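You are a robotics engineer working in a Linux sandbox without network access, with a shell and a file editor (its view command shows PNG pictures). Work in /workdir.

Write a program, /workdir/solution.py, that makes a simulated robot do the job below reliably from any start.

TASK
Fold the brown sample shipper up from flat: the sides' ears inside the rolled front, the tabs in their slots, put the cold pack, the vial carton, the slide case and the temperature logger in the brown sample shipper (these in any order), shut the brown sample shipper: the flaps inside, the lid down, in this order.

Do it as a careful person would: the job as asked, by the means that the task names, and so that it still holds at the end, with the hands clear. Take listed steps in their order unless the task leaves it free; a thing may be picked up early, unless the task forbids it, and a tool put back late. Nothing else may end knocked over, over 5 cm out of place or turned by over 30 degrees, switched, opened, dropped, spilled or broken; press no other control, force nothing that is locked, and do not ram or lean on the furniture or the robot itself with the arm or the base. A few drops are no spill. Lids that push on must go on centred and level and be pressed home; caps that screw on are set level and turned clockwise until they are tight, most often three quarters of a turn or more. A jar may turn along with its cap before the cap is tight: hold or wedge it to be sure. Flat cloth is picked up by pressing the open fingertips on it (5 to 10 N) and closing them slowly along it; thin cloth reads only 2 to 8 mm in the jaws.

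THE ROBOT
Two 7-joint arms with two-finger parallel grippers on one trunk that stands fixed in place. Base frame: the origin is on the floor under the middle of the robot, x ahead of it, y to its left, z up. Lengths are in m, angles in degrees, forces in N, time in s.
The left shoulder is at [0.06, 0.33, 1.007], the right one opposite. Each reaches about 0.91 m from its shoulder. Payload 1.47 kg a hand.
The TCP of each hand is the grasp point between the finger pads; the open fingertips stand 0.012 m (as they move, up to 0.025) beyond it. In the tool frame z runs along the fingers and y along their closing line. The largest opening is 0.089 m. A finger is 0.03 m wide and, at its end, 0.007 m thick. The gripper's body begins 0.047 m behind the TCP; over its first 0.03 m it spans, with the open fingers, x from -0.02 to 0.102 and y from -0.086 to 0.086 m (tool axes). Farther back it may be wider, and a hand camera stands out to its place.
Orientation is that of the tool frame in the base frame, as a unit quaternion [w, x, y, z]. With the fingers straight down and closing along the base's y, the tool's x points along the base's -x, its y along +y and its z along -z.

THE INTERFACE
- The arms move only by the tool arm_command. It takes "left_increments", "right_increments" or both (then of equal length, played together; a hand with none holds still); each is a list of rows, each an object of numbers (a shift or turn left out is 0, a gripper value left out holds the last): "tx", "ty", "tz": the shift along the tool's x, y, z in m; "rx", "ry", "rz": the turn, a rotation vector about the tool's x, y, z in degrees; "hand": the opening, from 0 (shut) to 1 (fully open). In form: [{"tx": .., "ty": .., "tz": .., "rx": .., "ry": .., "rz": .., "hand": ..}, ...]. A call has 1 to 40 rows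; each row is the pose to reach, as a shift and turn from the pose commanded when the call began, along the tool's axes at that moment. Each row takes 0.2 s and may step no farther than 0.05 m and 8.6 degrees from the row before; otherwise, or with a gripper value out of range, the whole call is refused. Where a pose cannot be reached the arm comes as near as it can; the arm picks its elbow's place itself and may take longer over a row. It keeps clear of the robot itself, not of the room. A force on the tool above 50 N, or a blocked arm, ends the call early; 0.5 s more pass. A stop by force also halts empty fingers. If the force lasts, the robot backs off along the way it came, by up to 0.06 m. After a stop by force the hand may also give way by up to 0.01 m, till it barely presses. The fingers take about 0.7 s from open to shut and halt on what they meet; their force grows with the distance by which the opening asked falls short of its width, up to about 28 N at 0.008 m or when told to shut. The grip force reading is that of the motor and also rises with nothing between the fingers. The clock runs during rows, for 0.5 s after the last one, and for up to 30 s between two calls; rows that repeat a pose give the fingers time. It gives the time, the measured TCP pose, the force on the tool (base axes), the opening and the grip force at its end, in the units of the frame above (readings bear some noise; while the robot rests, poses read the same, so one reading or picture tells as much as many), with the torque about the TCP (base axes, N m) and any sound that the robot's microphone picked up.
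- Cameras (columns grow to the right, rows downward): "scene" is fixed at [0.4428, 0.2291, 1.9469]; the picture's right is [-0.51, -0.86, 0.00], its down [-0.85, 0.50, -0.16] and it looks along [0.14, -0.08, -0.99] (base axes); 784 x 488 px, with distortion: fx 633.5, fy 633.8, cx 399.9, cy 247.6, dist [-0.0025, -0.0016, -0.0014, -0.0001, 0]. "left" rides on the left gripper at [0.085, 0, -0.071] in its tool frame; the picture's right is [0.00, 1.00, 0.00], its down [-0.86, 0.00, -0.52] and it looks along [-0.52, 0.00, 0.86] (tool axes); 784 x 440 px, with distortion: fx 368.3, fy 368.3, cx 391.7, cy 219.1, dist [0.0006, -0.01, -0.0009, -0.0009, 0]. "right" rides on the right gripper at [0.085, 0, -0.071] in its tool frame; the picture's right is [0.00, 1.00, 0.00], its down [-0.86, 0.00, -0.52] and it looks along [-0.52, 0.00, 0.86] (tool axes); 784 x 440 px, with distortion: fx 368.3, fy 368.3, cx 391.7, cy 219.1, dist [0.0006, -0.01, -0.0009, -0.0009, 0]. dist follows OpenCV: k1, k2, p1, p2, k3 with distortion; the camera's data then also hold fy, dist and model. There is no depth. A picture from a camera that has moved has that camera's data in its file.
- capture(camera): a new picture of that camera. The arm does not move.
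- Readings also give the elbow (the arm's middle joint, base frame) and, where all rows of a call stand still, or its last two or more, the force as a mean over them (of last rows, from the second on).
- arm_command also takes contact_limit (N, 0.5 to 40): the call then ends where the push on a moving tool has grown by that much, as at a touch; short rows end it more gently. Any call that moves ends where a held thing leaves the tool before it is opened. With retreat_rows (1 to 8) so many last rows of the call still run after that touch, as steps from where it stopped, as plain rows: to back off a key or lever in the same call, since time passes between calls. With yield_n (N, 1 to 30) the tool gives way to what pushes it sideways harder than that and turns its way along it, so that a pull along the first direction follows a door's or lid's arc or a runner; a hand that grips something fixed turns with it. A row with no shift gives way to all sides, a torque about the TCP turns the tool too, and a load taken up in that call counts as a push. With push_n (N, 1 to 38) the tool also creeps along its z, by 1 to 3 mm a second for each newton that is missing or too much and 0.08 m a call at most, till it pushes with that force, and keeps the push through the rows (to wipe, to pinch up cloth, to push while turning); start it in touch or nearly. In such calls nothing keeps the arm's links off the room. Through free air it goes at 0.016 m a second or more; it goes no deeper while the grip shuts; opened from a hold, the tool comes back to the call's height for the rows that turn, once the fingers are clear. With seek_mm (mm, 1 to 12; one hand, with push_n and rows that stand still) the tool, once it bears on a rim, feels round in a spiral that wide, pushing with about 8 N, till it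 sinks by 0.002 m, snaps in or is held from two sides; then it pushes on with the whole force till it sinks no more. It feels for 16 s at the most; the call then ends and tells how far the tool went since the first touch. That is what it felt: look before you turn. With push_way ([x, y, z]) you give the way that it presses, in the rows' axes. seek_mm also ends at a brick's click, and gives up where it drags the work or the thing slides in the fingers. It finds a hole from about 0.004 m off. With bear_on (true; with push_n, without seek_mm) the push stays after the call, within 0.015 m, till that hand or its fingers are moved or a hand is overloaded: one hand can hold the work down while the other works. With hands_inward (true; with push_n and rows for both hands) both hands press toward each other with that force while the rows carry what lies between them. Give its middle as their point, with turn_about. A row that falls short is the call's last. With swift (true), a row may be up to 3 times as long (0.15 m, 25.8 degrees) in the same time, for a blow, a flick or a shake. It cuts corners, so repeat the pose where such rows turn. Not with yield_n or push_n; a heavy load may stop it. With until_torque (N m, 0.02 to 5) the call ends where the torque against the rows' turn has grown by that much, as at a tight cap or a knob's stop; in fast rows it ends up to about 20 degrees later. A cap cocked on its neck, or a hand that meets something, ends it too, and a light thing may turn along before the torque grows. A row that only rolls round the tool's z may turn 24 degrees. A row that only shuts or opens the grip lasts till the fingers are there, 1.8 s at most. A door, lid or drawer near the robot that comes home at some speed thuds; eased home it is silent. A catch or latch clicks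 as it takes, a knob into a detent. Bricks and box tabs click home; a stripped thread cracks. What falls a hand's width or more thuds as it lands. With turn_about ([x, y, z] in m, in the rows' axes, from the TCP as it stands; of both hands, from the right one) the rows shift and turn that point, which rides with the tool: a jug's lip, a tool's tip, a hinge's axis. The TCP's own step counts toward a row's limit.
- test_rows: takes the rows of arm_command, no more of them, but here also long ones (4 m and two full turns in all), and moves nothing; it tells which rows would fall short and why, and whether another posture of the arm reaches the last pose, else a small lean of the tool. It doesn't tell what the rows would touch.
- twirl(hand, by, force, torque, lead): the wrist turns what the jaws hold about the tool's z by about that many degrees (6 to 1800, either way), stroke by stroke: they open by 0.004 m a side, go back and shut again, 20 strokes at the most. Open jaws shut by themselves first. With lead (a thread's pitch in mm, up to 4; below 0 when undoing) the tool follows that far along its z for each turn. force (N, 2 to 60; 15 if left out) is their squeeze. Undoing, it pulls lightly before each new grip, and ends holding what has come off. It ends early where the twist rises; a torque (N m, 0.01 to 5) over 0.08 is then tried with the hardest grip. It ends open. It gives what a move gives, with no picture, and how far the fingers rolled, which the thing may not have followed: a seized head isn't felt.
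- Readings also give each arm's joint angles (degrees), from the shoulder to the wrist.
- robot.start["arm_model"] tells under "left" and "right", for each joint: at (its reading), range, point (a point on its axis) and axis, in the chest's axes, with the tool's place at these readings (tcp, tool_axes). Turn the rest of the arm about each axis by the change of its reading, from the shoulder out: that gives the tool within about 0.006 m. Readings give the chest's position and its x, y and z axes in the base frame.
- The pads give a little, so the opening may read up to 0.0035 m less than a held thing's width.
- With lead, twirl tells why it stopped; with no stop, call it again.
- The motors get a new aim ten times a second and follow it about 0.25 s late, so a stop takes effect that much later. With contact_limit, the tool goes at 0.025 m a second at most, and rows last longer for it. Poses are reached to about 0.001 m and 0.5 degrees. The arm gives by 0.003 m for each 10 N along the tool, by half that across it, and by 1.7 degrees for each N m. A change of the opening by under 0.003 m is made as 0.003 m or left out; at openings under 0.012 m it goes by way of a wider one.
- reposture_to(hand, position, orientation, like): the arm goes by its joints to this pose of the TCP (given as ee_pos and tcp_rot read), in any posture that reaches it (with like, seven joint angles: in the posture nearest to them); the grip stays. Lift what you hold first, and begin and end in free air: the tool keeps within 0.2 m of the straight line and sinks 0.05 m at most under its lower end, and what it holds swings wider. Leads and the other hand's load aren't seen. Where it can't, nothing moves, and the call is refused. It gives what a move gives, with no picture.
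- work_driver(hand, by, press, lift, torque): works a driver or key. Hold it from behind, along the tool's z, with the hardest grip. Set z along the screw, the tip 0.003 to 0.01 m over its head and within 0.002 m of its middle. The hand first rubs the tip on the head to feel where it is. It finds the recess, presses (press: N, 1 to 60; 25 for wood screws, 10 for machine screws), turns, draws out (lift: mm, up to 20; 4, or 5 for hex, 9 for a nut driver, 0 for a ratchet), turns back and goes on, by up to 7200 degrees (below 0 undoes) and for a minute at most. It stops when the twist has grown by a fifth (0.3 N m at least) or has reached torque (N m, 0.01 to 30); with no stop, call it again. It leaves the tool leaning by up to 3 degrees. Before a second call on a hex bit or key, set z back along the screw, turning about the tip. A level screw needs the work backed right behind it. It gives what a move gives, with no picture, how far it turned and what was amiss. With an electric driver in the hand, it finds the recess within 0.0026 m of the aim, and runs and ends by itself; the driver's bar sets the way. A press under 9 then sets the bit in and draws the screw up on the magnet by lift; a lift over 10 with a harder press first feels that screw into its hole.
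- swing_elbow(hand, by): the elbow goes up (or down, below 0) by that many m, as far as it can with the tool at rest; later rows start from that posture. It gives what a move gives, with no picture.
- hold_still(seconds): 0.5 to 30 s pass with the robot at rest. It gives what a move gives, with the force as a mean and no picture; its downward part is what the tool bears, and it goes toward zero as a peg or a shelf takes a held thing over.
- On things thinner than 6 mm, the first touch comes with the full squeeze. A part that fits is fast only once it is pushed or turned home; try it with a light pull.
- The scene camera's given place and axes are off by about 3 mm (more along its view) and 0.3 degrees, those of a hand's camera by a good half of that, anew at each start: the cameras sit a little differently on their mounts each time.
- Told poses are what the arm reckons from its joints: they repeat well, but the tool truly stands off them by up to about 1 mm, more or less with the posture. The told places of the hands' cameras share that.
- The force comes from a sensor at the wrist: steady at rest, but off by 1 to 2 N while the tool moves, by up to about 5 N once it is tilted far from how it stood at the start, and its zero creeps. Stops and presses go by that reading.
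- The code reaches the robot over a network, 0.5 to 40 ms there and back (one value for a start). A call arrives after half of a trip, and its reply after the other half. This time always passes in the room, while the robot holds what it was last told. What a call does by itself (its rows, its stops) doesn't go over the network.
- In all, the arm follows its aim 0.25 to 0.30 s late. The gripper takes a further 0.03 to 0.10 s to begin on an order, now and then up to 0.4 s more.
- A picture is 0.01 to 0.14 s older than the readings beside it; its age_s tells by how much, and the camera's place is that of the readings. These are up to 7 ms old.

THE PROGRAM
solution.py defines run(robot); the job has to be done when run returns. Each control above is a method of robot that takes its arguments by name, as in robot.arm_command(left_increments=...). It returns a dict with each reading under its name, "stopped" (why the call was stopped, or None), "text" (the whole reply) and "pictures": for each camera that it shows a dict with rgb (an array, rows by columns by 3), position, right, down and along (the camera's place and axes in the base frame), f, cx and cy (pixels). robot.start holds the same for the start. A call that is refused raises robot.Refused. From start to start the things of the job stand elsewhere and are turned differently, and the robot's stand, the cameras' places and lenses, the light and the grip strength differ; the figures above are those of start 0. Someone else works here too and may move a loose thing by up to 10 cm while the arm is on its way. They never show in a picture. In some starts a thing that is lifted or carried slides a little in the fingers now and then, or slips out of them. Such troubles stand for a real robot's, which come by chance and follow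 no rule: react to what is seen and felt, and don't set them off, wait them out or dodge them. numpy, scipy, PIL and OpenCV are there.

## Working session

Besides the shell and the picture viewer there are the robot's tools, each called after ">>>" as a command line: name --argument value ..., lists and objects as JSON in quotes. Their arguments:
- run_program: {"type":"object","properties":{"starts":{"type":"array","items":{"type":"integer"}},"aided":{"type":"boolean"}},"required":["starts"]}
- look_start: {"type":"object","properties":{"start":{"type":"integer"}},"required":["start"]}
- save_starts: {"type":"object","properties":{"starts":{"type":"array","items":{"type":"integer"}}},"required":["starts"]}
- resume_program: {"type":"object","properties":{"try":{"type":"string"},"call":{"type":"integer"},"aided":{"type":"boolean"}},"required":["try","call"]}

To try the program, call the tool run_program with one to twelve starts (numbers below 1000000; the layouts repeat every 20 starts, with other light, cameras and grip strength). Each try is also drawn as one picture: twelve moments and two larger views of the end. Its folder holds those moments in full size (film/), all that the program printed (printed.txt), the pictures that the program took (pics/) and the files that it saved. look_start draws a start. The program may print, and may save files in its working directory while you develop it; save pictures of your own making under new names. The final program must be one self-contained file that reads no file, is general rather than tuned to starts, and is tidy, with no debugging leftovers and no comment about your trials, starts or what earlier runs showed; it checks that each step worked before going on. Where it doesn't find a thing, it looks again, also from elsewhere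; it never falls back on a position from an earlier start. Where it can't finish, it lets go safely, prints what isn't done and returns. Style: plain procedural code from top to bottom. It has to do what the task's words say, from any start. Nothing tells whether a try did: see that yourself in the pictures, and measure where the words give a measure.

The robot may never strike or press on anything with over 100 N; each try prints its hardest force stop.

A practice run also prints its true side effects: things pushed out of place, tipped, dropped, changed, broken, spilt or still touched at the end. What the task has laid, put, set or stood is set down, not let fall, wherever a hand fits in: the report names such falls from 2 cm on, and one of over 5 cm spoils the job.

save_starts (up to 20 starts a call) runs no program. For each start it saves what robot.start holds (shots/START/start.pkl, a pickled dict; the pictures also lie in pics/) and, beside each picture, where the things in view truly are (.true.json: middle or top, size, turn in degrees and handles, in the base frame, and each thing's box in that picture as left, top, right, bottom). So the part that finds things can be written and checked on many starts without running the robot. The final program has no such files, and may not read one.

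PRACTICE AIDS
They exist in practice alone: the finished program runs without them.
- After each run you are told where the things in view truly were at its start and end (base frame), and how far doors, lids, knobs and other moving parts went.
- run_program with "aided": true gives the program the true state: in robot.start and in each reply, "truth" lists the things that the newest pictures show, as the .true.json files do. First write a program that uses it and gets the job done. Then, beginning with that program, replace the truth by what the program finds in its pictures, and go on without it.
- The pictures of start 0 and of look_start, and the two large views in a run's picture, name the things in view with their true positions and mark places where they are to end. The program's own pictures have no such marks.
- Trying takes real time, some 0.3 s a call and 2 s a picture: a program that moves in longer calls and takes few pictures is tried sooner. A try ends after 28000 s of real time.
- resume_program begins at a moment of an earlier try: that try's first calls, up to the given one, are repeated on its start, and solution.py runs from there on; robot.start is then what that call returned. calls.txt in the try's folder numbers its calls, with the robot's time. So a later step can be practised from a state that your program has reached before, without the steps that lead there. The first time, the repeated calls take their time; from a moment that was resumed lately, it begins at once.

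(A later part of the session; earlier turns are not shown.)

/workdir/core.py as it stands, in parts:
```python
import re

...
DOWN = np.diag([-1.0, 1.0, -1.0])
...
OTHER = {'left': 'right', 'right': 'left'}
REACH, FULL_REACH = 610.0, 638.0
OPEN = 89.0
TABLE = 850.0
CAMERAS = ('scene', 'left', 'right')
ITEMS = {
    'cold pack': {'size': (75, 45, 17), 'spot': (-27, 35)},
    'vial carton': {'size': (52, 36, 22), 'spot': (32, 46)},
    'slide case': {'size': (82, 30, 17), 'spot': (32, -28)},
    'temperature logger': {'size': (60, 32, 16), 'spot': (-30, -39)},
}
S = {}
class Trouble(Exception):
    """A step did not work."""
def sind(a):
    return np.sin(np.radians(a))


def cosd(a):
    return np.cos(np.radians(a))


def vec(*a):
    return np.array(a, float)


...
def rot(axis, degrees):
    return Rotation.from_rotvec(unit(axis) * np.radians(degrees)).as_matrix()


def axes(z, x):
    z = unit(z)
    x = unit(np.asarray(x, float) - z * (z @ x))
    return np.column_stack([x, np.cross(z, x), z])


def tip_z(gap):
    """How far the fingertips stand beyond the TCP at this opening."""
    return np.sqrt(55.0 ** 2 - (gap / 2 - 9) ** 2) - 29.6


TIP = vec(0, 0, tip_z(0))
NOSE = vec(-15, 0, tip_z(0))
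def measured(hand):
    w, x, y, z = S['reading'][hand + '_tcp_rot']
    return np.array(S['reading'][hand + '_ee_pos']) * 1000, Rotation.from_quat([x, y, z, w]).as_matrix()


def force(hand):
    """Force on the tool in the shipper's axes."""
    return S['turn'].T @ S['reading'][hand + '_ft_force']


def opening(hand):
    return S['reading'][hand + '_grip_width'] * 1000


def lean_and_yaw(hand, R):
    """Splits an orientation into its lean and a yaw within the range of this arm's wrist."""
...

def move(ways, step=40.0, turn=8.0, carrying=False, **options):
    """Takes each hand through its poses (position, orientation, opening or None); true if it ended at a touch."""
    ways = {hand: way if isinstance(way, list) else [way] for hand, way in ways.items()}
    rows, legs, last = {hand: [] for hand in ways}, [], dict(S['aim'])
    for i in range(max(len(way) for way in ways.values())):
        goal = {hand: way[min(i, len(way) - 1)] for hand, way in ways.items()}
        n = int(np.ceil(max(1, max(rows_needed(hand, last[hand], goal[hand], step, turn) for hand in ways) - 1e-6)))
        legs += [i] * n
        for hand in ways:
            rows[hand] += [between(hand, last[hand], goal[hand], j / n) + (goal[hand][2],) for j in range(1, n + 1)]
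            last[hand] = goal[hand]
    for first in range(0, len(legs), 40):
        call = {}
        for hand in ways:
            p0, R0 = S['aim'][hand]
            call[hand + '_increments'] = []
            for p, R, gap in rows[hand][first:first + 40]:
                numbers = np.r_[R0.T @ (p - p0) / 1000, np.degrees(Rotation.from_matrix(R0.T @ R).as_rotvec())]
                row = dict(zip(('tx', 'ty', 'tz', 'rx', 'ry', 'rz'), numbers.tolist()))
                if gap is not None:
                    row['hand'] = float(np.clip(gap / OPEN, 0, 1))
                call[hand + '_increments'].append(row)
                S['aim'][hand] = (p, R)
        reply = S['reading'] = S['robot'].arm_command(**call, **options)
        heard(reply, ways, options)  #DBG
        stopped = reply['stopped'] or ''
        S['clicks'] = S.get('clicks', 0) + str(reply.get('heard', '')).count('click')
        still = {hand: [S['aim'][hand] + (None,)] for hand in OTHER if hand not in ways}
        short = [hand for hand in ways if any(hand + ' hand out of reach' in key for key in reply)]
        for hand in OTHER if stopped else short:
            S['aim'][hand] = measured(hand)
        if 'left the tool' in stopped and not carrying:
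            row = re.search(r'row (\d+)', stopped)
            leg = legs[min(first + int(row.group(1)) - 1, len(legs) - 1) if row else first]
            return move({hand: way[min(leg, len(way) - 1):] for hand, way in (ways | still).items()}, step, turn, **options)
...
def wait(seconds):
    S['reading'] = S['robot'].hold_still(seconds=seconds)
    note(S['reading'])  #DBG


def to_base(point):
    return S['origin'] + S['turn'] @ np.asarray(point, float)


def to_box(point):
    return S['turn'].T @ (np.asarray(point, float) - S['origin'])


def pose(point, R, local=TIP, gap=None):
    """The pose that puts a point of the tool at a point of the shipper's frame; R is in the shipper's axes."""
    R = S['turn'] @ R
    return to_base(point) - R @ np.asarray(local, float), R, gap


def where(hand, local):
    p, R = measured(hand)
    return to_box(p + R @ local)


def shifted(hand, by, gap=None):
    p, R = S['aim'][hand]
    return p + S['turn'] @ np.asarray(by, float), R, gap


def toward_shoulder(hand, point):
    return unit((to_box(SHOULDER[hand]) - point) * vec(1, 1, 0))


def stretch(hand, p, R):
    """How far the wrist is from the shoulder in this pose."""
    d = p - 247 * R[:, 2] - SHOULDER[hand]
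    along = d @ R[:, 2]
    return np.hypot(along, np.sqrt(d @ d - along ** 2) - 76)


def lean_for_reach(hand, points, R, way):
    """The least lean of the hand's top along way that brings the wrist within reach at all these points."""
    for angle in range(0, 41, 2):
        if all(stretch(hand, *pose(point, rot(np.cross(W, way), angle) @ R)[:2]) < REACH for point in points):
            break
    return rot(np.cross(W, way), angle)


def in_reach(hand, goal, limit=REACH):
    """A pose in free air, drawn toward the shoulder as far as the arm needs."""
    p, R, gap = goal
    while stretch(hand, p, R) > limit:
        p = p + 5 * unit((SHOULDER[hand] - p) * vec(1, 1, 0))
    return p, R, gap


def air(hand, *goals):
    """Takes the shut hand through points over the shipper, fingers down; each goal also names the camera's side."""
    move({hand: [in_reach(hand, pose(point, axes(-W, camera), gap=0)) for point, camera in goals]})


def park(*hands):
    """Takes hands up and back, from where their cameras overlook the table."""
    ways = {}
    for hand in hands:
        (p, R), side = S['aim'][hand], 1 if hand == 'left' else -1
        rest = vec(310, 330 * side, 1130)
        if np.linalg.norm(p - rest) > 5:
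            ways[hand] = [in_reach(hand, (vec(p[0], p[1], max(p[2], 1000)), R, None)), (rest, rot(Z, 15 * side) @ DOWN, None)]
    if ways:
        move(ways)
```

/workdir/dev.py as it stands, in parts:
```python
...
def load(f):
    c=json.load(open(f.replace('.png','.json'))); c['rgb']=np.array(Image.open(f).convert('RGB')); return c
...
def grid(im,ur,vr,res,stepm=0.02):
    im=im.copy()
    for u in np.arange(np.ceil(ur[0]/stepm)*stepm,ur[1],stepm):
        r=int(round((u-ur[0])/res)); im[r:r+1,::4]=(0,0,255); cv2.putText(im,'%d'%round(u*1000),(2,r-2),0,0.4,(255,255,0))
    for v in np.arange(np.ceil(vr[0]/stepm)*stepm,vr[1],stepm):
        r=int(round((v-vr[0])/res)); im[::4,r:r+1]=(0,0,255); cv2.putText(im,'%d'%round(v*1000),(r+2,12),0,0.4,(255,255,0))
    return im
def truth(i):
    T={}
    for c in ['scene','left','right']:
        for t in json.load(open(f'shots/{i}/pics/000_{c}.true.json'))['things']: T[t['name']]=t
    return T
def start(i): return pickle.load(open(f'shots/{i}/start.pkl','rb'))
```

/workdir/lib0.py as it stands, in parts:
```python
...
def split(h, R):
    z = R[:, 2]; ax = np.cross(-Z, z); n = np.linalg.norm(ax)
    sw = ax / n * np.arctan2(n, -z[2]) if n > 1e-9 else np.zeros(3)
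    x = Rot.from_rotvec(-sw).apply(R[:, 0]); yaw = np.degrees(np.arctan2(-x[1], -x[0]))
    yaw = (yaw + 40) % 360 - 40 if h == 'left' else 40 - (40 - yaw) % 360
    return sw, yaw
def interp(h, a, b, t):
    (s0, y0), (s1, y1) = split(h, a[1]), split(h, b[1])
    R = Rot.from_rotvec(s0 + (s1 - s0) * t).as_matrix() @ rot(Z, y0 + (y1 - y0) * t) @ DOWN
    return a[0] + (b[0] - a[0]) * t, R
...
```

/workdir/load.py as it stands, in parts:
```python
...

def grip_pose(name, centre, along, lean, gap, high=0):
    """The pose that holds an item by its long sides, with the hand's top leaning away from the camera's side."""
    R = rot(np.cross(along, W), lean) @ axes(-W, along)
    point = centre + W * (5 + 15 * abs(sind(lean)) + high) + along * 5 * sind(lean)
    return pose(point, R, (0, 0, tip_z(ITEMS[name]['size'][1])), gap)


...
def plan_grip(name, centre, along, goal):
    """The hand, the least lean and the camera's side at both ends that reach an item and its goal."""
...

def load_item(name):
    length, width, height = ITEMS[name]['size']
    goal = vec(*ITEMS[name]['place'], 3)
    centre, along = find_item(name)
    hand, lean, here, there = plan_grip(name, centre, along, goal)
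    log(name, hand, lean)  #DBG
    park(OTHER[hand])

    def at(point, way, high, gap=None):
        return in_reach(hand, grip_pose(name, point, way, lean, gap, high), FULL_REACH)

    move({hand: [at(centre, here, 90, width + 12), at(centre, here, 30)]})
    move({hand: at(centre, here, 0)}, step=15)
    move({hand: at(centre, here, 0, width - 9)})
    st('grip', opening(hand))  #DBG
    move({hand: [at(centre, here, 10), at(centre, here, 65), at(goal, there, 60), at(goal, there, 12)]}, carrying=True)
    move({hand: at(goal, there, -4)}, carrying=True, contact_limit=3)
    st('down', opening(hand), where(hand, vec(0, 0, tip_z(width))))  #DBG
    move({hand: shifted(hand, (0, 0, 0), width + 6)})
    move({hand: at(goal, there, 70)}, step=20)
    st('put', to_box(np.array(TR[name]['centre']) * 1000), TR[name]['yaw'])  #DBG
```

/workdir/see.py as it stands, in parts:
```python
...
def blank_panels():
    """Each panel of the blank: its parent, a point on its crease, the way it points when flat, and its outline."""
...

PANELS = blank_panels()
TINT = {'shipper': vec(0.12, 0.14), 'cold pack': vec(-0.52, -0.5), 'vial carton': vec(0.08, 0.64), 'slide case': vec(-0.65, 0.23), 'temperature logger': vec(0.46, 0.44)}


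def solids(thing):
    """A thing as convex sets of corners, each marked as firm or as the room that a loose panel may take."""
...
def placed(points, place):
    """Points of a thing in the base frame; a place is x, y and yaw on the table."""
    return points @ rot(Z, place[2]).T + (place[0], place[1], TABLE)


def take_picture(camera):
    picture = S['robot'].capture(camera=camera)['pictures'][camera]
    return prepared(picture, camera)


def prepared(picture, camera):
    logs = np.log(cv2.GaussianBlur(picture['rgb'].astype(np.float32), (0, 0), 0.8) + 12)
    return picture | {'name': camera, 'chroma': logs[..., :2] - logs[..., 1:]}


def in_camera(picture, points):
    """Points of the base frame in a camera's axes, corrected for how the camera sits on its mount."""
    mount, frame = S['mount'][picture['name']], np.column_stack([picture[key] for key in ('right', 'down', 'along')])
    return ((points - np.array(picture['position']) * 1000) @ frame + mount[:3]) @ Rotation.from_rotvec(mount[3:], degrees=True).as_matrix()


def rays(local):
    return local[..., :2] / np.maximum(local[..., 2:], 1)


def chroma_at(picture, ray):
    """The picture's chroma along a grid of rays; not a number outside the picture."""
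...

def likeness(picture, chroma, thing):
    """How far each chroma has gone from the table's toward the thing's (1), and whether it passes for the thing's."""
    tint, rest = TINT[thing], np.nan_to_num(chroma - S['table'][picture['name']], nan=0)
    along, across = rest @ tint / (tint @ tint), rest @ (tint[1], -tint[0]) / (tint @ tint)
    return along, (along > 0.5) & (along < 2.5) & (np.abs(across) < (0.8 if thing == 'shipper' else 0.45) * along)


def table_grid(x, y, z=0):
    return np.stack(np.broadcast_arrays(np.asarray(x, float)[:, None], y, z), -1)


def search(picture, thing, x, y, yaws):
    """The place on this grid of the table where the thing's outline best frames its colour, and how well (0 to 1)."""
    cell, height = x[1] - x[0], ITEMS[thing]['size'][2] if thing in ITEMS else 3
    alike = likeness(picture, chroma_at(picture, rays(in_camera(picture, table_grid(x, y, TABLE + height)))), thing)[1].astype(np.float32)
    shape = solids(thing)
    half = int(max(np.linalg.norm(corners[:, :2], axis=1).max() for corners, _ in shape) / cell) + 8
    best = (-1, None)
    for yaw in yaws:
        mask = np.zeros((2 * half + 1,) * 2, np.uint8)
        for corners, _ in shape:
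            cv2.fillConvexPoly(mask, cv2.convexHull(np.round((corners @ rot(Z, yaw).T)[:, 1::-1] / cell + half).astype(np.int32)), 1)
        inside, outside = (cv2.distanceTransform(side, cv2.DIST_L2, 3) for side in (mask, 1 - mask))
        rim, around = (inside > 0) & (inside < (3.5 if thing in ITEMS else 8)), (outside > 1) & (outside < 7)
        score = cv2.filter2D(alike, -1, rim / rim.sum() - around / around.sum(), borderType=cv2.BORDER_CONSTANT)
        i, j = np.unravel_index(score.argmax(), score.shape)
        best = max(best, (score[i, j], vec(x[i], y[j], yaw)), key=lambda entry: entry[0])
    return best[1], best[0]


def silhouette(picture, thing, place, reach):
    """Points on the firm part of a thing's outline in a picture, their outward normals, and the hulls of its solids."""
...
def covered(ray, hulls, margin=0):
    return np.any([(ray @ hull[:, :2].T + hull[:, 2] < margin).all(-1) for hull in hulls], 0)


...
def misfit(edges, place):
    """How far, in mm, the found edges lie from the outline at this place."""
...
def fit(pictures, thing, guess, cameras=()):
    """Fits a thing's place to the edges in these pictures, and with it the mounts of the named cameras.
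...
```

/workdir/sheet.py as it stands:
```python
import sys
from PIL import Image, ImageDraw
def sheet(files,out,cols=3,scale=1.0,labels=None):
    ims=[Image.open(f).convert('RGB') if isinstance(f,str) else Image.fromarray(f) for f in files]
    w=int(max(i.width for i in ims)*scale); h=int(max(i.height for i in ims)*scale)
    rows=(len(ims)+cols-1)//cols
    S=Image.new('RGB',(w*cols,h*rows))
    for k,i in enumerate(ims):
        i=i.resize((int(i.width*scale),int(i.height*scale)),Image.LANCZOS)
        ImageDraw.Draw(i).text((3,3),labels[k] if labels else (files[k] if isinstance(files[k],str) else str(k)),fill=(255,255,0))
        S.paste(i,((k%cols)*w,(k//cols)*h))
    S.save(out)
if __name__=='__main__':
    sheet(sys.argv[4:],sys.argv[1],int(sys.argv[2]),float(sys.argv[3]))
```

```bash
cd /workdir; python3 - <<'E'
from dev import start, truth
from sheet import sheet
L=(20,21,40,41,60,63,85,107,129,150,172,194)
for i in L:
    s=start(i); t=truth(i)['brown sample shipper']; print(i,s['left_ee_pos'],s['left_joint angles'],s['right_ee_pos'],s['right_joint angles'],s['left_tcp_rot'],s['right_tcp_rot'],t['centre'],t['yaw'])
sheet([f'shots/{i}/pics/000_scene.png' for i in L],'v/a.png',4,0.5)
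E
```

```text
20 [0.3403, 0.1938, 1.1505] [50.0, -31.0, -15.7, 113.8, -8.2, 96.3, -144.5] [0.4689, -0.6451, 1.1263] [-27.1, 9.6, -12.1, 79.3, 2.0, 91.4, 141.0] [0.0, 0.0, 1.0, 0.001] [0.0, 0.0, 1.0, 0.0] [0.583, 0.273, 0.851] 0.0
21 [0.3296, 0.2115, 1.1604] [63.3, -36.6, -23.6, 113.4, -14.1, 100.5, -138.7] [0.3755, -0.1118, 1.1143] [55.6, -18.5, -16.8, 110.6, -5.6, 87.3, -140.0] [0.0, 0.0, 1.0, 0.0] [0.001, 0.0, 1.0, -0.003] [0.572, 0.222, 0.851] -2.0
40 [0.3541, 0.167, 1.0965] [63.2, -30.8, -24.8, 121.0, -12.5, 87.5, -138.0] [0.3666, -0.138, 1.0993] [57.6, -24.0, -19.9, 117.0, -7.9, 85.7, -139.9] [0.0, 0.001, 1.0, 0.001] [0.0, 0.001, 1.0, 0.001] [0.583, 0.273, 0.851] 0.0
41 [0.3996, 0.2886, 1.1332] [67.5, -36.6, -39.3, 112.2, -22.5, 97.2, -148.7] [0.3849, -0.5641, 1.0989] [-46.7, -15.0, 9.3, 110.7, 2.4, 84.2, 142.0] [0.0, -0.001, 1.0, 0.001] [0.0, 0.0, 1.0, 0.0] [0.572, 0.222, 0.851] -2.0
60 [0.3341, 0.2044, 1.1729] [47.1, -31.1, -14.1, 110.2, -7.4, 100.1, -146.3] [0.378, -0.1028, 1.1478] [49.7, -15.2, -11.5, 102.6, -3.0, 92.3, -141.6] [0.0, 0.0, 1.0, 0.0] [0.0, 0.0, 1.0, 0.0] [0.582, 0.273, 0.851] 0.0
63 [0.4106, 0.2149, 1.1589] [85.4, -31.8, -45.2, 102.8, -22.2, 99.7, -139.1] [0.3554, -0.1634, 1.1172] [68.4, -30.5, -27.6, 116.6, -13.5, 91.0, -136.0] [0.001, -0.001, 1.0, -0.002] [-0.001, 0.001, 1.0, 0.0] [0.475, 0.199, 0.851] -21.0
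85 [0.3686, 0.1326, 1.1311] [63.1, -22.5, -23.2, 110.0, -8.7, 90.9, -138.6] [0.3571, -0.1614, 1.149] [69.4, -28.4, -27.5, 109.9, -12.8, 95.6, -136.5] [0.0, 0.0, 1.0, 0.0] [0.001, 0.0, 1.0, 0.0] [0.552, 0.096, 0.851] -19.0
107 [0.3777, 0.1019, 1.0857] [49.6, -17.2, -11.7, 114.7, -3.5, 82.4, -141.1] [0.3885, -0.2509, 1.0882] [75.3, -41.3, -41.3, 121.2, -25.9, 92.0, -139.1] [-0.001, 0.0, 1.0, 0.001] [0.0, 0.0, 1.0, 0.0] [0.453, 0.109, 0.851] 25.0
129 [0.385, 0.0712, 1.18] [31.1, -8.3, 6.5, 90.6, 1.0, 97.6, -142.4] [0.4107, -0.2749, 1.1321] [86.6, -44.0, -47.0, 109.3, -31.2, 102.0, -138.1] [0.0, 0.0, 1.0, 0.0] [0.0, 0.001, 1.0, 0.0] [0.517, 0.077, 0.851] -4.0
150 [0.3455, 0.1844, 1.186] [58.2, -27.8, -20.3, 104.6, -9.5, 101.7, -141.8] [0.3829, -0.082, 1.1741] [40.8, -10.2, -2.7, 93.6, -0.6, 96.7, -142.0] [0.0, 0.0, 1.0, 0.0] [0.0, 0.0, 1.0, -0.001] [0.552, 0.216, 0.851] 2.0
172 [0.3845, 0.0737, 1.1772] [36.2, -8.7, 1.9, 91.6, 0.2, 97.2, -142.0] [0.3287, -0.2123, 1.1463] [64.5, -38.3, -24.5, 116.5, -15.1, 98.8, -137.6] [0.0, 0.001, 1.0, 0.001] [0.0, 0.0, 1.0, 0.0] [0.403, 0.091, 0.851] 12.0
194 [0.3749, 0.1143, 1.0888] [63.7, -20.8, -23.7, 115.7, -8.3, 83.4, -137.6] [0.3508, -0.1756, 1.1276] [68.5, -32.4, -27.5, 115.9, -14.4, 93.3, -136.0] [0.001, 0.0, 1.0, -0.001] [0.0, 0.001, 1.0, 0.0] [0.479, 0.132, 0.851] -20.0
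```

View /workdir/v/a.png

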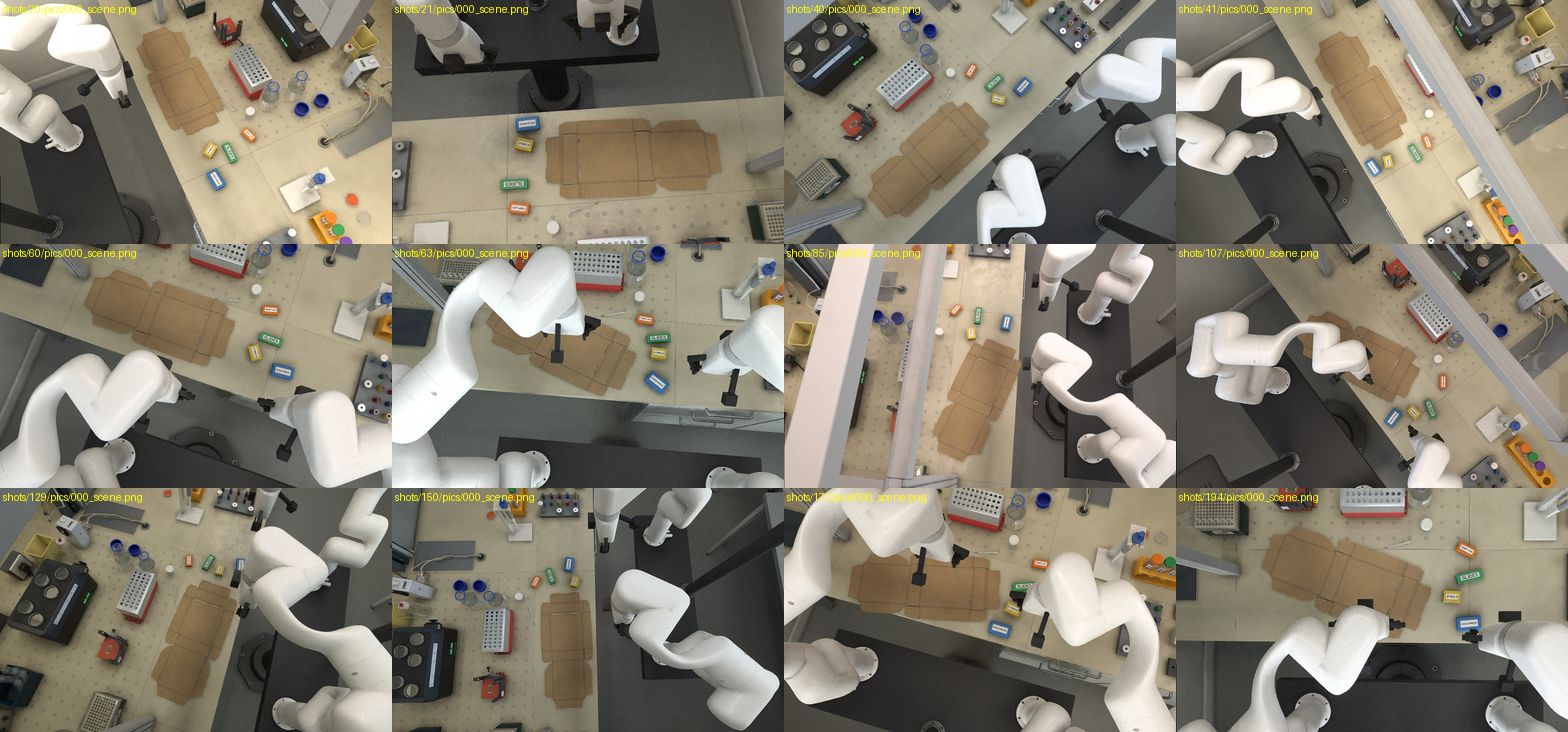

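```bash
cd /workdir
cat > t4.py <<'E'
import sys, time, glob, json
from dev import load
exec(open('core.py').read()); exec(open('see.py').read())
np.set_printoptions(precision=1, suppress=True, linewidth=200)
for i in (22,35,24,31,28,27,38):
    d=f'runs/046_start{i}/'; T=json.load(open(d+'truth.json')); S['folds']={}; S['mount']={c:np.zeros(6) for c in CAMERAS}; S['table']={}
    P=[prepared(load(f),f[:-4].split('_')[-1]) for f in sorted(glob.glob(d+'pics/00[1-9]*.png'))]; p=P[0]
    for c in P[:2]: S['table'][c['name']]=np.nanmedian(chroma_at(c,rays(in_camera(c,table_grid(np.arange(400,750,5),np.arange(-400,600,5),TABLE)))),(0,1))
    first=S['table']['scene']
    g,sc=search(p,'shipper',np.arange(100,1000,3),np.arange(-500,800,3),range(-45,46,3))
    g2,sc2=search(P[1],'shipper',np.arange(100,1000,3),np.arange(-500,800,3),range(-45,46,3))
    t=T['brown sample shipper']; tp=vec(t['centre'][0]*1000,t['centre'][1]*1000,t['yaw'])
    for c in P:
        ch=chroma_at(c,rays(in_camera(c,placed(table_grid(np.arange(-60,60,5),np.arange(-170,320,5),3),g))))
        S['table'][c['name']]=np.nan_to_num(np.nanmedian(ch,(0,1)))-TINT['shipper']
    pl2,n2=fit(P,'shipper',g,CAMERAS)
    out=['%s %d %.2f'%(e[0]['name'][0],len(e[1]),np.median(np.abs(misfit([e],pl2))) if len(e[1]) else 0) for e in S['edges']]
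    print(i,'%.2f %.2f'%(sc,sc2),g-tp,g2-tp,(S['table']['scene']-first)*100,'|',pl2-tp,n2,out, [fit([c],'shipper',pl2)[0]-tp for c in (P[0],P[4])])
    for name in ITEMS:
        o=[]; t=T[name]; tp=vec(t['centre'][0]*1000,t['centre'][1]*1000,t['yaw'])
        for c in (P[0],P[2],P[4]):
            g,sc=search(c,name,np.arange(200,850,1.5),np.arange(-450,300,1.5),range(0,180,6)); pl,n=fit([c],name,g)
            d=pl-tp; d[2]=(d[2]+90)%180-90; o.append('%.2f %s %d'%(sc,d,n))
        print('    ',o)
E
python3 t4.py 2>&1 | grep -v -i warn
```

```text
22 0.94 0.77 [ 2. -1.  0.] [ 2. -1.  0.] [-0.7 -0.4] | [ 0.7 -0.3 -0.5] 386 ['s 356 0.38', 'l 280 0.27', 'r 112 0.24', 'l 312 0.32', 'r 137 0.27'] [array([ 0.7, -0.3, -0.5]), array([ 0.7, -0.5, -0.4])]
     ['0.81 [ 1.8 -2.6 -0.3] 14', '0.84 [1.7 0.5 4.7] 9', '0.73 [ 2.3  1.  -0.3] 11']
     ['0.95 [-0.4 -0.7 -3.8] 18', '0.74 [ 0.9 -0.2  1.5] 17', '0.70 [ 1.   0.1 -0. ] 26']
     ['0.82 [-1.3 -1.9 -2.1] 7', '0.76 [ 2.1 -1.   0.1] 10', '0.69 [ 2.  -0.9 -0.3] 10']
     ['0.70 [-1.1 -0.7  0.1] 8', '0.60 [ 4.4  0.9 -0.3] 10', '0.35 [ 20.1  -7.8 -89.1] 7']
35 0.91 0.82 [ 6. -1. -1.] [-6. -1. -1.] [-1. -0.] | [0.2 0.3 0.1] 409 ['s 358 0.22', 'l 344 0.19', 'r 58 0.26', 'l 321 0.21', 'r 125 0.14'] [array([0.2, 0.3, 0.1]), array([0.1, 0.1, 0.1])]
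     ['0.78 [ 0.9 -1.7 -0.3] 14', '0.87 [-0.7 -1.6 -2.9] 11', '0.70 [ 1.2  0.4 -0.3] 11']
     ['0.90 [-0.3  0.3 -1.2] 11', '0.81 [ 1.1  2.8 -0.8] 9', '0.92 [0.7 2.5 0.7] 28']
     ['0.83 [-0.   0.1 -2. ] 11', '0.71 [ 0.5  0.9 -3.6] 11', '0.75 [ 1.7  2.2 -0.2] 14']
     ['0.85 [ 0.1  0.2 -3.1] 10', '0.65 [3.9 1.4 0. ] 10', '0.74 [ 2.4  4.1 -1.1] 11']
24 0.95 0.69 [5. 9. 0.] [-4.  3.  0.] [-0.7 -0.4] | [-1.   0.9  0.1] 383 ['s 355 0.37', 'l 269 0.24', 'r 136 0.17', 'l 320 0.24', 'r 135 0.21'] [array([-1. ,  0.9,  0.1]), array([-0.7,  0.8,  0. ])]
     ['0.80 [ 0.9 -0.2  0.4] 14', '0.75 [ 0.5  3.3 -0.7] 12', '0.67 [-0.3  1.9  0.2] 12']
     ['0.86 [-1.5 -1.3 -1.4] 9', '0.38 [ 8.2  6.9 89.8] 5', '0.84 [-1.3  1.6  1.7] 23']
     ['0.82 [-2.3  3.  -1.9] 6', '0.38 [-25.7   1.9  -1.9] 6', '0.76 [-0.1  1.  -0.1] 10']
     ['0.79 [-1.4 -1.2 -3.1] 8', '0.00 [-542. -260.   78.] 0', '0.66 [ 1.3  4.2 -0.5] 11']
31 0.81 0.65 [3. 5. 1.] [-3. -1.  1.] [ 0.2 -1. ] | [-0.6  0.6  0.4] 341 ['s 315 0.24', 'l 235 0.22', 'r 59 0.37', 'l 313 0.34', 'r 130 0.24'] [array([-0.6,  0.6,  0.4]), array([-0.3,  0.8,  0.3])]
     ['0.74 [-0.7  3.3  2.2] 11', '0.89 [-0.8 -1.3 -3.6] 10', '0.83 [1.4 1.3 0.1] 14']
     ['0.94 [0.3 0.8 1.2] 25', '0.81 [-0.5  1.6  1.6] 18', '0.79 [ 0.3  1.7 -0.4] 17']
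     ['0.91 [-0.6  0.   1.4] 11', '0.77 [-1.4 -0.1 -3. ] 11', '0.63 [1.3 2.2 0.1] 20']
     ['0.93 [-0.3  0.6 -4.2] 14', '0.78 [ 0.5  2.6 -6.1] 11', '0.66 [ 0.7  0.8 10. ] 11']
28 0.88 0.61 [ 4.  0. -1.] [-8.  3. -1.] [0.2 0.6] | [0.9 1.6 0.3] 333 ['s 360 0.32', 'l 224 0.17', 'r 93 0.20', 'l 317 0.23', 'r 117 0.18'] [array([0.9, 1.6, 0.3]), array([0.7, 1.5, 0.3])]
     ['0.69 [2.5 3.1 2. ] 9', '0.74 [3.2 3.4 0.7] 11', '0.74 [2.9 2.  0.2] 11']
     ['0.95 [ 1.   0.4 -1.1] 19', '0.84 [2.1 2.  1.1] 26', '0.80 [1.8 2.3 0.1] 26']
     ['0.80 [ 0.6 -0.4 -0.7] 7', '0.80 [ 3.2  1.3 -0.2] 11', '0.75 [3. 3. 0.] 18']
     ['0.86 [0.3 0.4 0.1] 15', '0.67 [4.3 2.3 5.7] 11', '0.89 [4.  2.7 5. ] 7']
27 0.91 0.79 [ 4.  3. -1.] [-2.  0. -1.] [ 0.2 -0.7] | [-0.6  1.6  0. ] 389 ['s 357 0.32', 'l 304 0.35', 'r 107 0.21', 'l 309 0.50', 'r 144 0.18'] [array([-0.5,  1.6,  0. ]), array([-0.6,  1.6,  0.1])]
     ['0.69 [ 1.7  2.5 -0.3] 20', '0.86 [4.3 1.1 0.5] 14', '0.71 [3.5 2.3 0.9] 11']
     ['0.91 [ 0.8  2.4 -0.2] 25', '0.74 [0.8 3.1 3. ] 21', '0.80 [ 1.5  3.  -0.4] 26']
     ['0.80 [ 2.6  2.6 -0.4] 18', '0.81 [ 1.3  2.2 -3.5] 11', '0.70 [ 3.6  3.4 -0.4] 16']
     ['0.91 [ 2.   4.2 -3.5] 11', '0.74 [2.  0.6 0.9] 7', '0.78 [ 3.4  5.5 -8.1] 10']
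38 0.63 0.73 [0. 2. 1.] [0. 2. 1.] [-0.6 -0.9] | [-2.3  1.   0.1] 354 ['s 259 0.32', 'l 260 0.22', 'r 67 0.17', 'l 315 0.33', 'r 140 0.25'] [array([-2.3,  1. ,  0.1]), array([-2.1,  1.1,  0. ])]
     ['0.81 [-2.1  0.2 -5. ] 12', '0.86 [-3.6 -1.4  0.9] 11', '0.85 [-0.5  2.4 -0.6] 11']
     ['0.89 [-0.4  0.1  1.7] 13', '0.77 [-2.1  2.3  3.4] 23', '0.80 [-1.9  2.6 -1.9] 25']
     ['0.87 [0.  2.7 2.1] 10', '0.82 [-2.3 -0.2 -3.1] 11', '0.65 [0.5 1.2 0.4] 10']
     ['0.85 [-0.5  0.   1.4] 8', '0.78 [ 0.7 -0.8 -0. ] 11', '0.53 [ 1.7  2.7 -0.4] 11']
```

```bash
cd /workdir; cat > t5.py <<'E'
from dev import truth
exec(open('core.py').read()); exec(open('see.py').read())
src=open('old/load.py').read(); exec(src[src.index('def grip_pose'):src.index('def load_item')])
np.set_printoptions(precision=0, suppress=True, linewidth=200)
def clearance(points, places):
    best=99
    for name,place in places.items():
        q=np.abs((points-(*place[:2],0))@rot(Z,place[2]))[:,:2]-np.array(ITEMS[name]['size'][:2])/2
        best=min(best,(np.linalg.norm(np.maximum(q,0),axis=1)+np.minimum(q.max(1),0)).min())
    return best
rng=np.random.default_rng(0)
for i in range(20):
    T=truth(i); t=T['brown sample shipper']; S['origin']=vec(t['centre'][0]*1000,t['centre'][1]*1000,TABLE); S['turn']=rot(Z,t['yaw'])
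    pl={n:vec(T[n]['centre'][0]*1000,T[n]['centre'][1]*1000,T[n]['yaw']) for n in ITEMS if n in T}; o=[]
    while pl:
        def room(n):
            w=ITEMS[n]['size'][1]; return clearance(placed(np.array([(x,s*(w/2+y),0) for x in (-15,0,15) for s in (-1,1) for y in (8,19)]),pl[n]),{k:v for k,v in pl.items() if k!=n})
        n=max(pl,key=room); r=room(n); p=pl.pop(n)
        plan=plan_grip(n,to_box((*p[:2],TABLE)),S['turn'].T@rot(Z,p[2])@X,vec(*ITEMS[n]['spot'],3))
        bad=0
        for k in range(12):
            a=k*30; q=p+(100*cosd(a),100*sind(a),0)
            bad+=plan_grip(n,to_box((*q[:2],TABLE)),S['turn'].T@rot(Z,p[2])@X,vec(*ITEMS[n]['spot'],3)) is None
        o.append('%s %d %s b%d v%d'%(n[:4],r,(plan[0][0],plan[1]) if plan else None,bad,to_box((*p[:2],TABLE))[1]))
    print(i,o)
E
python3 t5.py
```

```text
0 ["temp 48 ('l', 20) b5 v-292", "cold 40 ('l', 0) b0 v-397", "slid 18 ('l', 0) b2 v-325", "vial 99 ('l', 0) b0 v-286"]
1 ["temp 18 ('r', 10) b4 v-264", "slid 67 ('l', 0) b0 v-281", "cold 5 ('l', 0) b0 v-246", "vial 99 ('l', 0) b0 v-252"]
2 ["cold 54 ('r', 0) b0 v-274", "temp 28 ('r', 0) b0 v-208", "slid 3 ('r', 0) b0 v-286", "vial 99 ('r', 0) b0 v-276"]
3 ["cold 39 ('l', 0) b0 v-287", "temp 21 ('r', 0) b0 v-162", "slid 2 ('r', 0) b0 v-231", "vial 99 ('l', 0) b0 v-253"]
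4 ["slid 30 ('r', 15) b2 v-320", "temp 87 ('r', 0) b6 v-291", "vial 28 ('l', 15) b0 v-230", "cold 99 ('r', 0) b0 v-256"]
5 ["cold 74 ('r', 0) b0 v-290", "temp 53 ('r', 0) b0 v-256", "slid 52 ('r', 0) b0 v-270", "vial 99 ('r', 10) b0 v-173"]
6 ["cold 18 ('r', 0) b0 v-292", "temp 17 ('r', 0) b0 v-290", "slid 14 ('r', 0) b0 v-296", "vial 99 ('l', 0) b0 v-286"]
7 ["temp 59 ('r', 0) b0 v-296", "cold 39 ('r', 0) b0 v-178", "vial 15 ('r', 0) b0 v-243", "slid 99 ('r', 0) b0 v-299"]
8 ["temp 40 ('r', 0) b0 v-140", "cold 30 ('r', 0) b0 v-279", "vial 2 ('r', 0) b0 v-225", "slid 99 ('r', 0) b0 v-233"]
9 ["cold 33 ('r', 0) b0 v-316", "temp 32 ('r', 0) b2 v-253", "vial 11 ('r', 0) b0 v-257", "slid 99 ('r', 0) b0 v-278"]
10 ["cold 44 ('l', 0) b0 v-332", "vial 53 ('l', 0) b0 v-239", "temp 26 ('r', 10) b2 v-251", "slid 99 ('l', 5) b0 v-277"]
11 ["temp 23 ('r', 0) b0 v-219", "vial 23 ('r', 0) b0 v-216", "slid 90 ('r', 0) b0 v-210", "cold 99 ('r', 0) b0 v-247"]
12 ["slid 37 ('r', 0) b0 v-273", "temp 99 ('r', 0) b0 v-331", "cold 22 ('r', 0) b0 v-196", "vial 99 ('r', 0) b0 v-238"]
13 ["cold 24 ('r', 0) b0 v-274", "slid 10 ('r', 0) b0 v-265", "temp 77 ('r', 0) b0 v-282", "vial 99 ('l', 0) b0 v-268"]
14 ["temp 32 ('r', 0) b0 v-245", "cold 25 ('r', 0) b0 v-330", "slid 23 ('r', 0) b0 v-283", "vial 99 ('l', 0) b0 v-252"]
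15 ["temp 19 ('r', 0) b0 v-228", "vial 18 ('l', 0) b0 v-266", "slid 99 ('r', 0) b0 v-252", "cold 99 ('l', 0) b0 v-270"]
16 ["temp 66 ('r', 0) b0 v-200", "slid 72 ('r', 0) b0 v-215", "cold 91 ('l', 0) b0 v-342", "vial 99 ('l', 0) b0 v-239"]
17 ["temp 71 ('r', 0) b0 v-107", "cold 32 ('r', 0) b0 v-265", "slid -2 ('r', 0) b0 v-186", "vial 99 ('r', 0) b0 v-176"]
18 ["temp 29 ('r', 0) b0 v-299", "cold 24 ('r', 0) b0 v-228", "slid 22 ('r', 0) b0 v-277", "vial 99 ('r', 0) b0 v-291"]
19 ["cold 32 ('l', 0) b0 v-238", "slid 21 ('r', 0) b0 v-341", "temp 84 ('r', 0) b1 v-330", "vial 99 ('l', 0) b0 v-281"]
```

```bash
cd /workdir; python3 - <<'E'
s=open('core.py').read()
s=s.replace('''def move(ways''','''def increment(hand, p, R):
    p0, R0 = S['aim'][hand]
    numbers = np.r_[R0.T @ (p - p0) / 1000, Rotation.from_matrix(R0.T @ R).as_rotvec(degrees=True)]
    return dict(zip(('tx', 'ty', 'tz', 'rx', 'ry', 'rz'), numbers.tolist()))


def can_reach(hand, way):
    return 'fall short' not in S['robot'].test_rows(**{hand + '_increments': [increment(hand, p, R) for p, R, _ in way]})['text']


def move(ways''',1)
old=s[s.index("        for hand in ways:\n            p0, R0 = S['aim'][hand]"):s.index("        reply = S['reading'] = S['robot'].arm_command")]
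s=s.replace(old,'''        for hand in ways:
            part = rows[hand][first:first + 40]
            call[hand + '_increments'] = [increment(hand, p, R) | ({} if gap is None else {'hand': min(gap / OPEN, 1.0)}) for p, R, gap in part]
            S['aim'][hand] = part[-1][:2]
''')
s=s.replace("S['clicks'] = S.get('clicks', 0) + str","S['clicks'] += str")
s=s[:s.index("def park(")]+'''def rest_pose(hand):
    """Up and back, from where the hand's camera overlooks the table."""
    side = 1 if hand == 'left' else -1
    return vec(330, 330 * side, 1130), rot(Z, 15 * side) @ DOWN, OPEN


def park(*hands):
    ways = {}
    for hand in hands:
        p, R = S['aim'][hand]
        if np.linalg.norm(p - rest_pose(hand)[0]) > 5:
            ways[hand] = [in_reach(hand, (vec(p[0], p[1], max(p[2], 1000)), R, None)), rest_pose(hand)]
    if ways:
        move(ways)


def unwind(hand):
    """Brings an arm to rest in the posture that the wrist's range is reckoned from."""
    p, R, _ = rest_pose(hand)
    turn = np.roll(Rotation.from_matrix(R).as_quat(), 1)
    S['reading'] = S['robot'].reposture_to(hand=hand, position=(p / 1000).tolist(), orientation=turn.tolist(), like=POSTURE)
    S['aim'] = {hand: measured(hand) for hand in OTHER}
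'''
s=s.replace("OPEN = 89.0\n","POSTURE = [40, -45, -21, 122, -15, 99, -143]\nOPEN = 89.0\n")
open('core.py','w').write(s)

s=open('see.py').read()
s=s.replace('''    picture = S['robot'].capture(camera=camera)['pictures'][camera]
    return prepared(picture, camera)


def prepared(picture, camera):
''','''    picture = S['robot'].capture(camera=camera)['pictures'][camera]
    return prepared(picture, camera)  #DBG
def prepared(picture, camera):  #DBG
''')
old=s[s.index("    alike = likeness(picture, chroma_at(picture, rays(in_camera(picture, table_grid(x, y"):s.index("    shape = solids(thing)")]
s=s.replace(old,'''    top, foot = (likeness(picture, chroma_of(picture, grid(x, y, TABLE + z)), thing)[1].astype(np.float32) for z in (height, 0))
''')
s=s.replace("        score = cv2.filter2D(alike, -1, rim / rim.sum() - around / around.sum(), borderType=cv2.BORDER_CONSTANT)\n","        score = cv2.filter2D(top, -1, rim / rim.sum(), borderType=0) - cv2.filter2D(top * foot, -1, around / around.sum(), borderType=0)\n")
s=s.replace("def table_grid(x, y, z=0):","def grid(x, y, z):")
s=s.replace('''def likeness(''','''def chroma_of(picture, points):
    return chroma_at(picture, rays(in_camera(picture, points)))


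def likeness(''')
s+='''

def stray_card(pictures, place):
    """The largest area, in square mm, that a picture shows as card near the shipper but outside its outline."""
    areas, points = [], placed(grid(np.arange(-170, 170, 2), np.arange(-230, 390, 2), 0), place)
    for picture in pictures:
        local = in_camera(picture, points)
        card = likeness(picture, chroma_at(picture, rays(local)), 'shipper')[1] & (local[..., 2] > 80)
        card[card] = ~covered(rays(local[card]), silhouette(picture, 'shipper', place, 0)[2], 3 / local[card][:, 2:])
        areas.append(4 * int(cv2.morphologyEx(card.astype(np.uint8), cv2.MORPH_OPEN, np.ones((3, 3))).sum()))
    S['strays'] = areas  #DBG
    return max(areas)


def best_match(pictures, thing):
    if thing in ITEMS:
        area = np.arange(200, 900, 1.5), np.arange(-450, 400, 1.5), range(0, 180, 6)
    else:
        area = np.arange(0, 1000, 3), np.arange(-500, 800, 3), range(-45, 46, 3)
    return max((search(picture, thing, *area) for picture in pictures), key=lambda match: match[1])


def look_for(thing, pictures):
    """A thing's rough place in these pictures, or failing that in new ones from other places."""
    for hand, x, y in (('right', 480, -130), ('left', 480, 170), ('right', 380, -250), (None, 0, 0)):
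        place, score = best_match(pictures, thing)
        log('search', thing, place, round(score, 2))  #DBG
        if score > 0.6:
            return place
        if hand is None:
            raise Trouble('the %s is not to be seen' % thing)
        move({hand: (vec(x, y, 1130), rest_pose(hand)[1], OPEN)})
        pictures = [take_picture(hand)]
        park(hand)


def set_place(place):
    S['place'], S['origin'], S['turn'] = place, vec(place[0], place[1], TABLE), rot(Z, place[2])


def find_shipper():
    """Finds the flat blank, and learns from it each camera's colour cast and how it sits on its mount."""
    for hand in OTHER:
        unwind(hand)
    pictures = [take_picture(camera) for camera in CAMERAS]
    for picture in pictures:
        S['table'][picture['name']] = np.nanmedian(chroma_of(picture, grid(np.arange(500, 800, 5), np.arange(-400, 600, 5), TABLE)), (0, 1))
    set_place(look_for('shipper', pictures))
    over_lid = in_reach('left', pose((20, 90, 200), rot(V, -20) @ axes(-W, U), gap=OPEN))
    over_front = in_reach('right', (to_base((0, -190, 240)) - (60, 60, 0), rest_pose('right')[1], OPEN))
    move({'left': over_lid, 'right': over_front})
    pictures += [take_picture(hand) for hand in OTHER]
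    middle = placed(grid(np.arange(-55, 56, 5), np.arange(-170, 320, 5), 3), S['place'])
    for camera in CAMERAS:
        chroma = np.vstack([chroma_of(picture, middle) for picture in pictures if picture['name'] == camera])
        card = likeness({'name': camera}, chroma, 'shipper')[1]
        if card.sum() > 100:
            S['table'][camera] = np.median(chroma[card], 0) - TINT['shipper']
    place, support = fit(pictures, 'shipper', S['place'], CAMERAS)
    if support < 100 or stray_card(pictures, place) > STRAY:
        S['mount'] = {camera: np.zeros(6) for camera in CAMERAS}
        raise Trouble('the pictures of the blank do not agree')
    set_place(place)
    seen('found', support)  #DBG


def look():
    """Measures where the shipper is now, and checks that no panel sticks out where it should not."""
    pictures = S['pictures'] = [take_picture(camera) for camera in CAMERAS]
    for lost in (False, True):
        guess = best_match(pictures, 'shipper')[0] if lost else S['place']
        place, support = fit(pictures, 'shipper', guess)
        place = place if support >= 20 else guess
        if stray_card(pictures, place) < STRAY and (support >= 20 or not lost):
            set_place(place)
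            seen('look', support)  #DBG
            return
        log('look failed', place, support, S['strays'])  #DBG
    raise Trouble('the shipper does not look as it should')
'''
s=s.replace("PANELS = blank_panels()\n","PANELS = blank_panels()\nSTRAY = 2500\n")
open('see.py','w').write(s)
E
cat > fold.py <<'E'


def press(hand, newtons, zero):
    """Bears down until the tool feels that much from below, and gives way to what it feels from the side."""
    down = -W + 0.25 * toward_shoulder(hand, where(hand, TIP))
    for _ in range(7):
        felt = force(hand) - zero
        if felt[2] > newtons - 1.5:
            return
        move({hand: shifted(hand, down * min(0.5 * (newtons - felt[2]) + 0.5, 8) + np.clip(felt * (0.3, 0.3, 0), -3, 3))}, step=4)


def hold(hand, u, v, away, lean, newtons):
    """Presses the shipper on the table with the shut fingertips, the hand leaning along away."""
    R = axes(-W * cosd(lean) - away * sind(lean), -away)
    move({hand: [in_reach(hand, pose((u, v, 130), R, NOSE, 0)), pose((u, v, 10), R, NOSE)]})
    zero = force(hand)
    if not move({hand: pose((u, v, -3), R, NOSE)}, contact_limit=3):
        raise Trouble('the holding hand met nothing')
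    press(hand, newtons, zero)
    st('hold')  #DBG
    look()
    if np.linalg.norm(where(hand, NOSE) - (u, v, 3)) > 12:
        raise Trouble('the shipper is not where the hand came down')


def let_go(hand, up):
    p, R = measured(hand)
    move({hand: (p + 3 * Z, R, None)}, step=8)
    move({hand: in_reach(hand, (p + up * Z, R, None))})


def edge_pose(panel, d, w):
    """The shut hand with its narrow face d out from a panel's crease and its tip w above the table."""
    return pose(panel['hinge'] + panel['out'] * d + W * w, panel['R'], panel['nose'], 0)


def edge_place(hand, panel):
    p = where(hand, panel['nose']) - panel['hinge']
    return p @ panel['out'], p[2]


def flat_panel(u, v, out, width, R=None, rise=None, gap=6):
    """A panel that lies flat, with the hand's orientation and the corner of the fingertips that meets its edge."""
    R = axes(-W, out) if R is None else R
    nose = TIP + vec(-15 * np.sign(R[:, 0] @ out), -5 * np.sign(np.round(R[2, 1], 2)), 0)
    return {'hinge': vec(u, v, 0), 'out': out, 'width': width, 'R': R, 'nose': nose, 'rise': rise or 0.42 * width, 'start': width + gap}


def land(hand, panel):
    """Sets the fingertips on the table beyond a panel's edge; gives the free force and the height asked for."""
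    for _ in range(4):
        move({hand: [edge_pose(panel, panel['start'], 30), edge_pose(panel, panel['start'], 8)]})
        zero, w = force(hand), 4
        while w > -4 and force(hand)[2] - zero[2] < 2.5 and edge_place(hand, panel)[1] > -1.5:
            w -= 2
            move({hand: edge_pose(panel, panel['start'], w)}, step=3)
        floor = edge_place(hand, panel)[1]
        if floor < -1.5:
            w, floor = w - floor - 0.3, -0.3
            move({hand: edge_pose(panel, panel['start'], w)})
        if floor < 2:
            panel['floor'] = floor
            return zero, w
        st('landed high', floor)  #DBG
        move({hand: edge_pose(panel, panel['start'], 30)})
        along = np.cross(W, panel['out'])
        panel['hinge'] = panel['hinge'] - 18 * along * np.sign(along @ (panel['hinge'] - (0, 150, 0)) + 0.1)
    raise Trouble('something lies where the finger has to go')


def lift_edge(hand, panel, newtons=17):
    """Presses on a flat panel's edge and carries it up, so that the crease keeps a bend."""
    holder, out, width, start = OTHER[hand], panel['out'], panel['width'], panel['start']
    outward = -out @ toward_shoulder(hand, panel['hinge'] + out * width)
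    for attempt in range(3):
        zero, w = land(hand, panel)
        floor, d, push, braced, more = panel['floor'], width + 2, 0, 0, 4
        for _ in range(8):
            brace = max(0, min(12, 3 + 0.6 * push) - braced)
            d, w, braced = d - more, w - 0.4 * more * max(0, outward), braced + brace
            move({hand: edge_pose(panel, d, w), holder: shifted(holder, out * brace)}, step=2.5)
            felt, (edge, high) = force(hand) - zero, edge_place(hand, panel)
            push = felt @ out
            st('push', round(d, 1), round(w, 1), round(edge, 1), round(high, 1), round(floor, 1))  #DBG
            more = np.clip((newtons + 1 - push) * 0.5 + 0.1 * felt[2] * max(0, -outward), 0, 5)
            w += np.clip(floor - high + 0.4 * (felt[2] - 3), -2, 3)
            if (push > newtons - 2 and felt[2] < 5) or edge < width - 12:
                break
        met = push > newtons / 2
        for step in range(10 if met else 0):
            a = np.degrees(np.arcsin(max(0, high - floor) / width))
            ahead = a + (5 if step == 0 else 8)
            d -= width * (cosd(a) - cosd(ahead)) + np.clip((newtons - push) * 0.5, -1, 3)
            w += width * (sind(ahead) - sind(a))
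            move({hand: edge_pose(panel, d, w)}, step=4)
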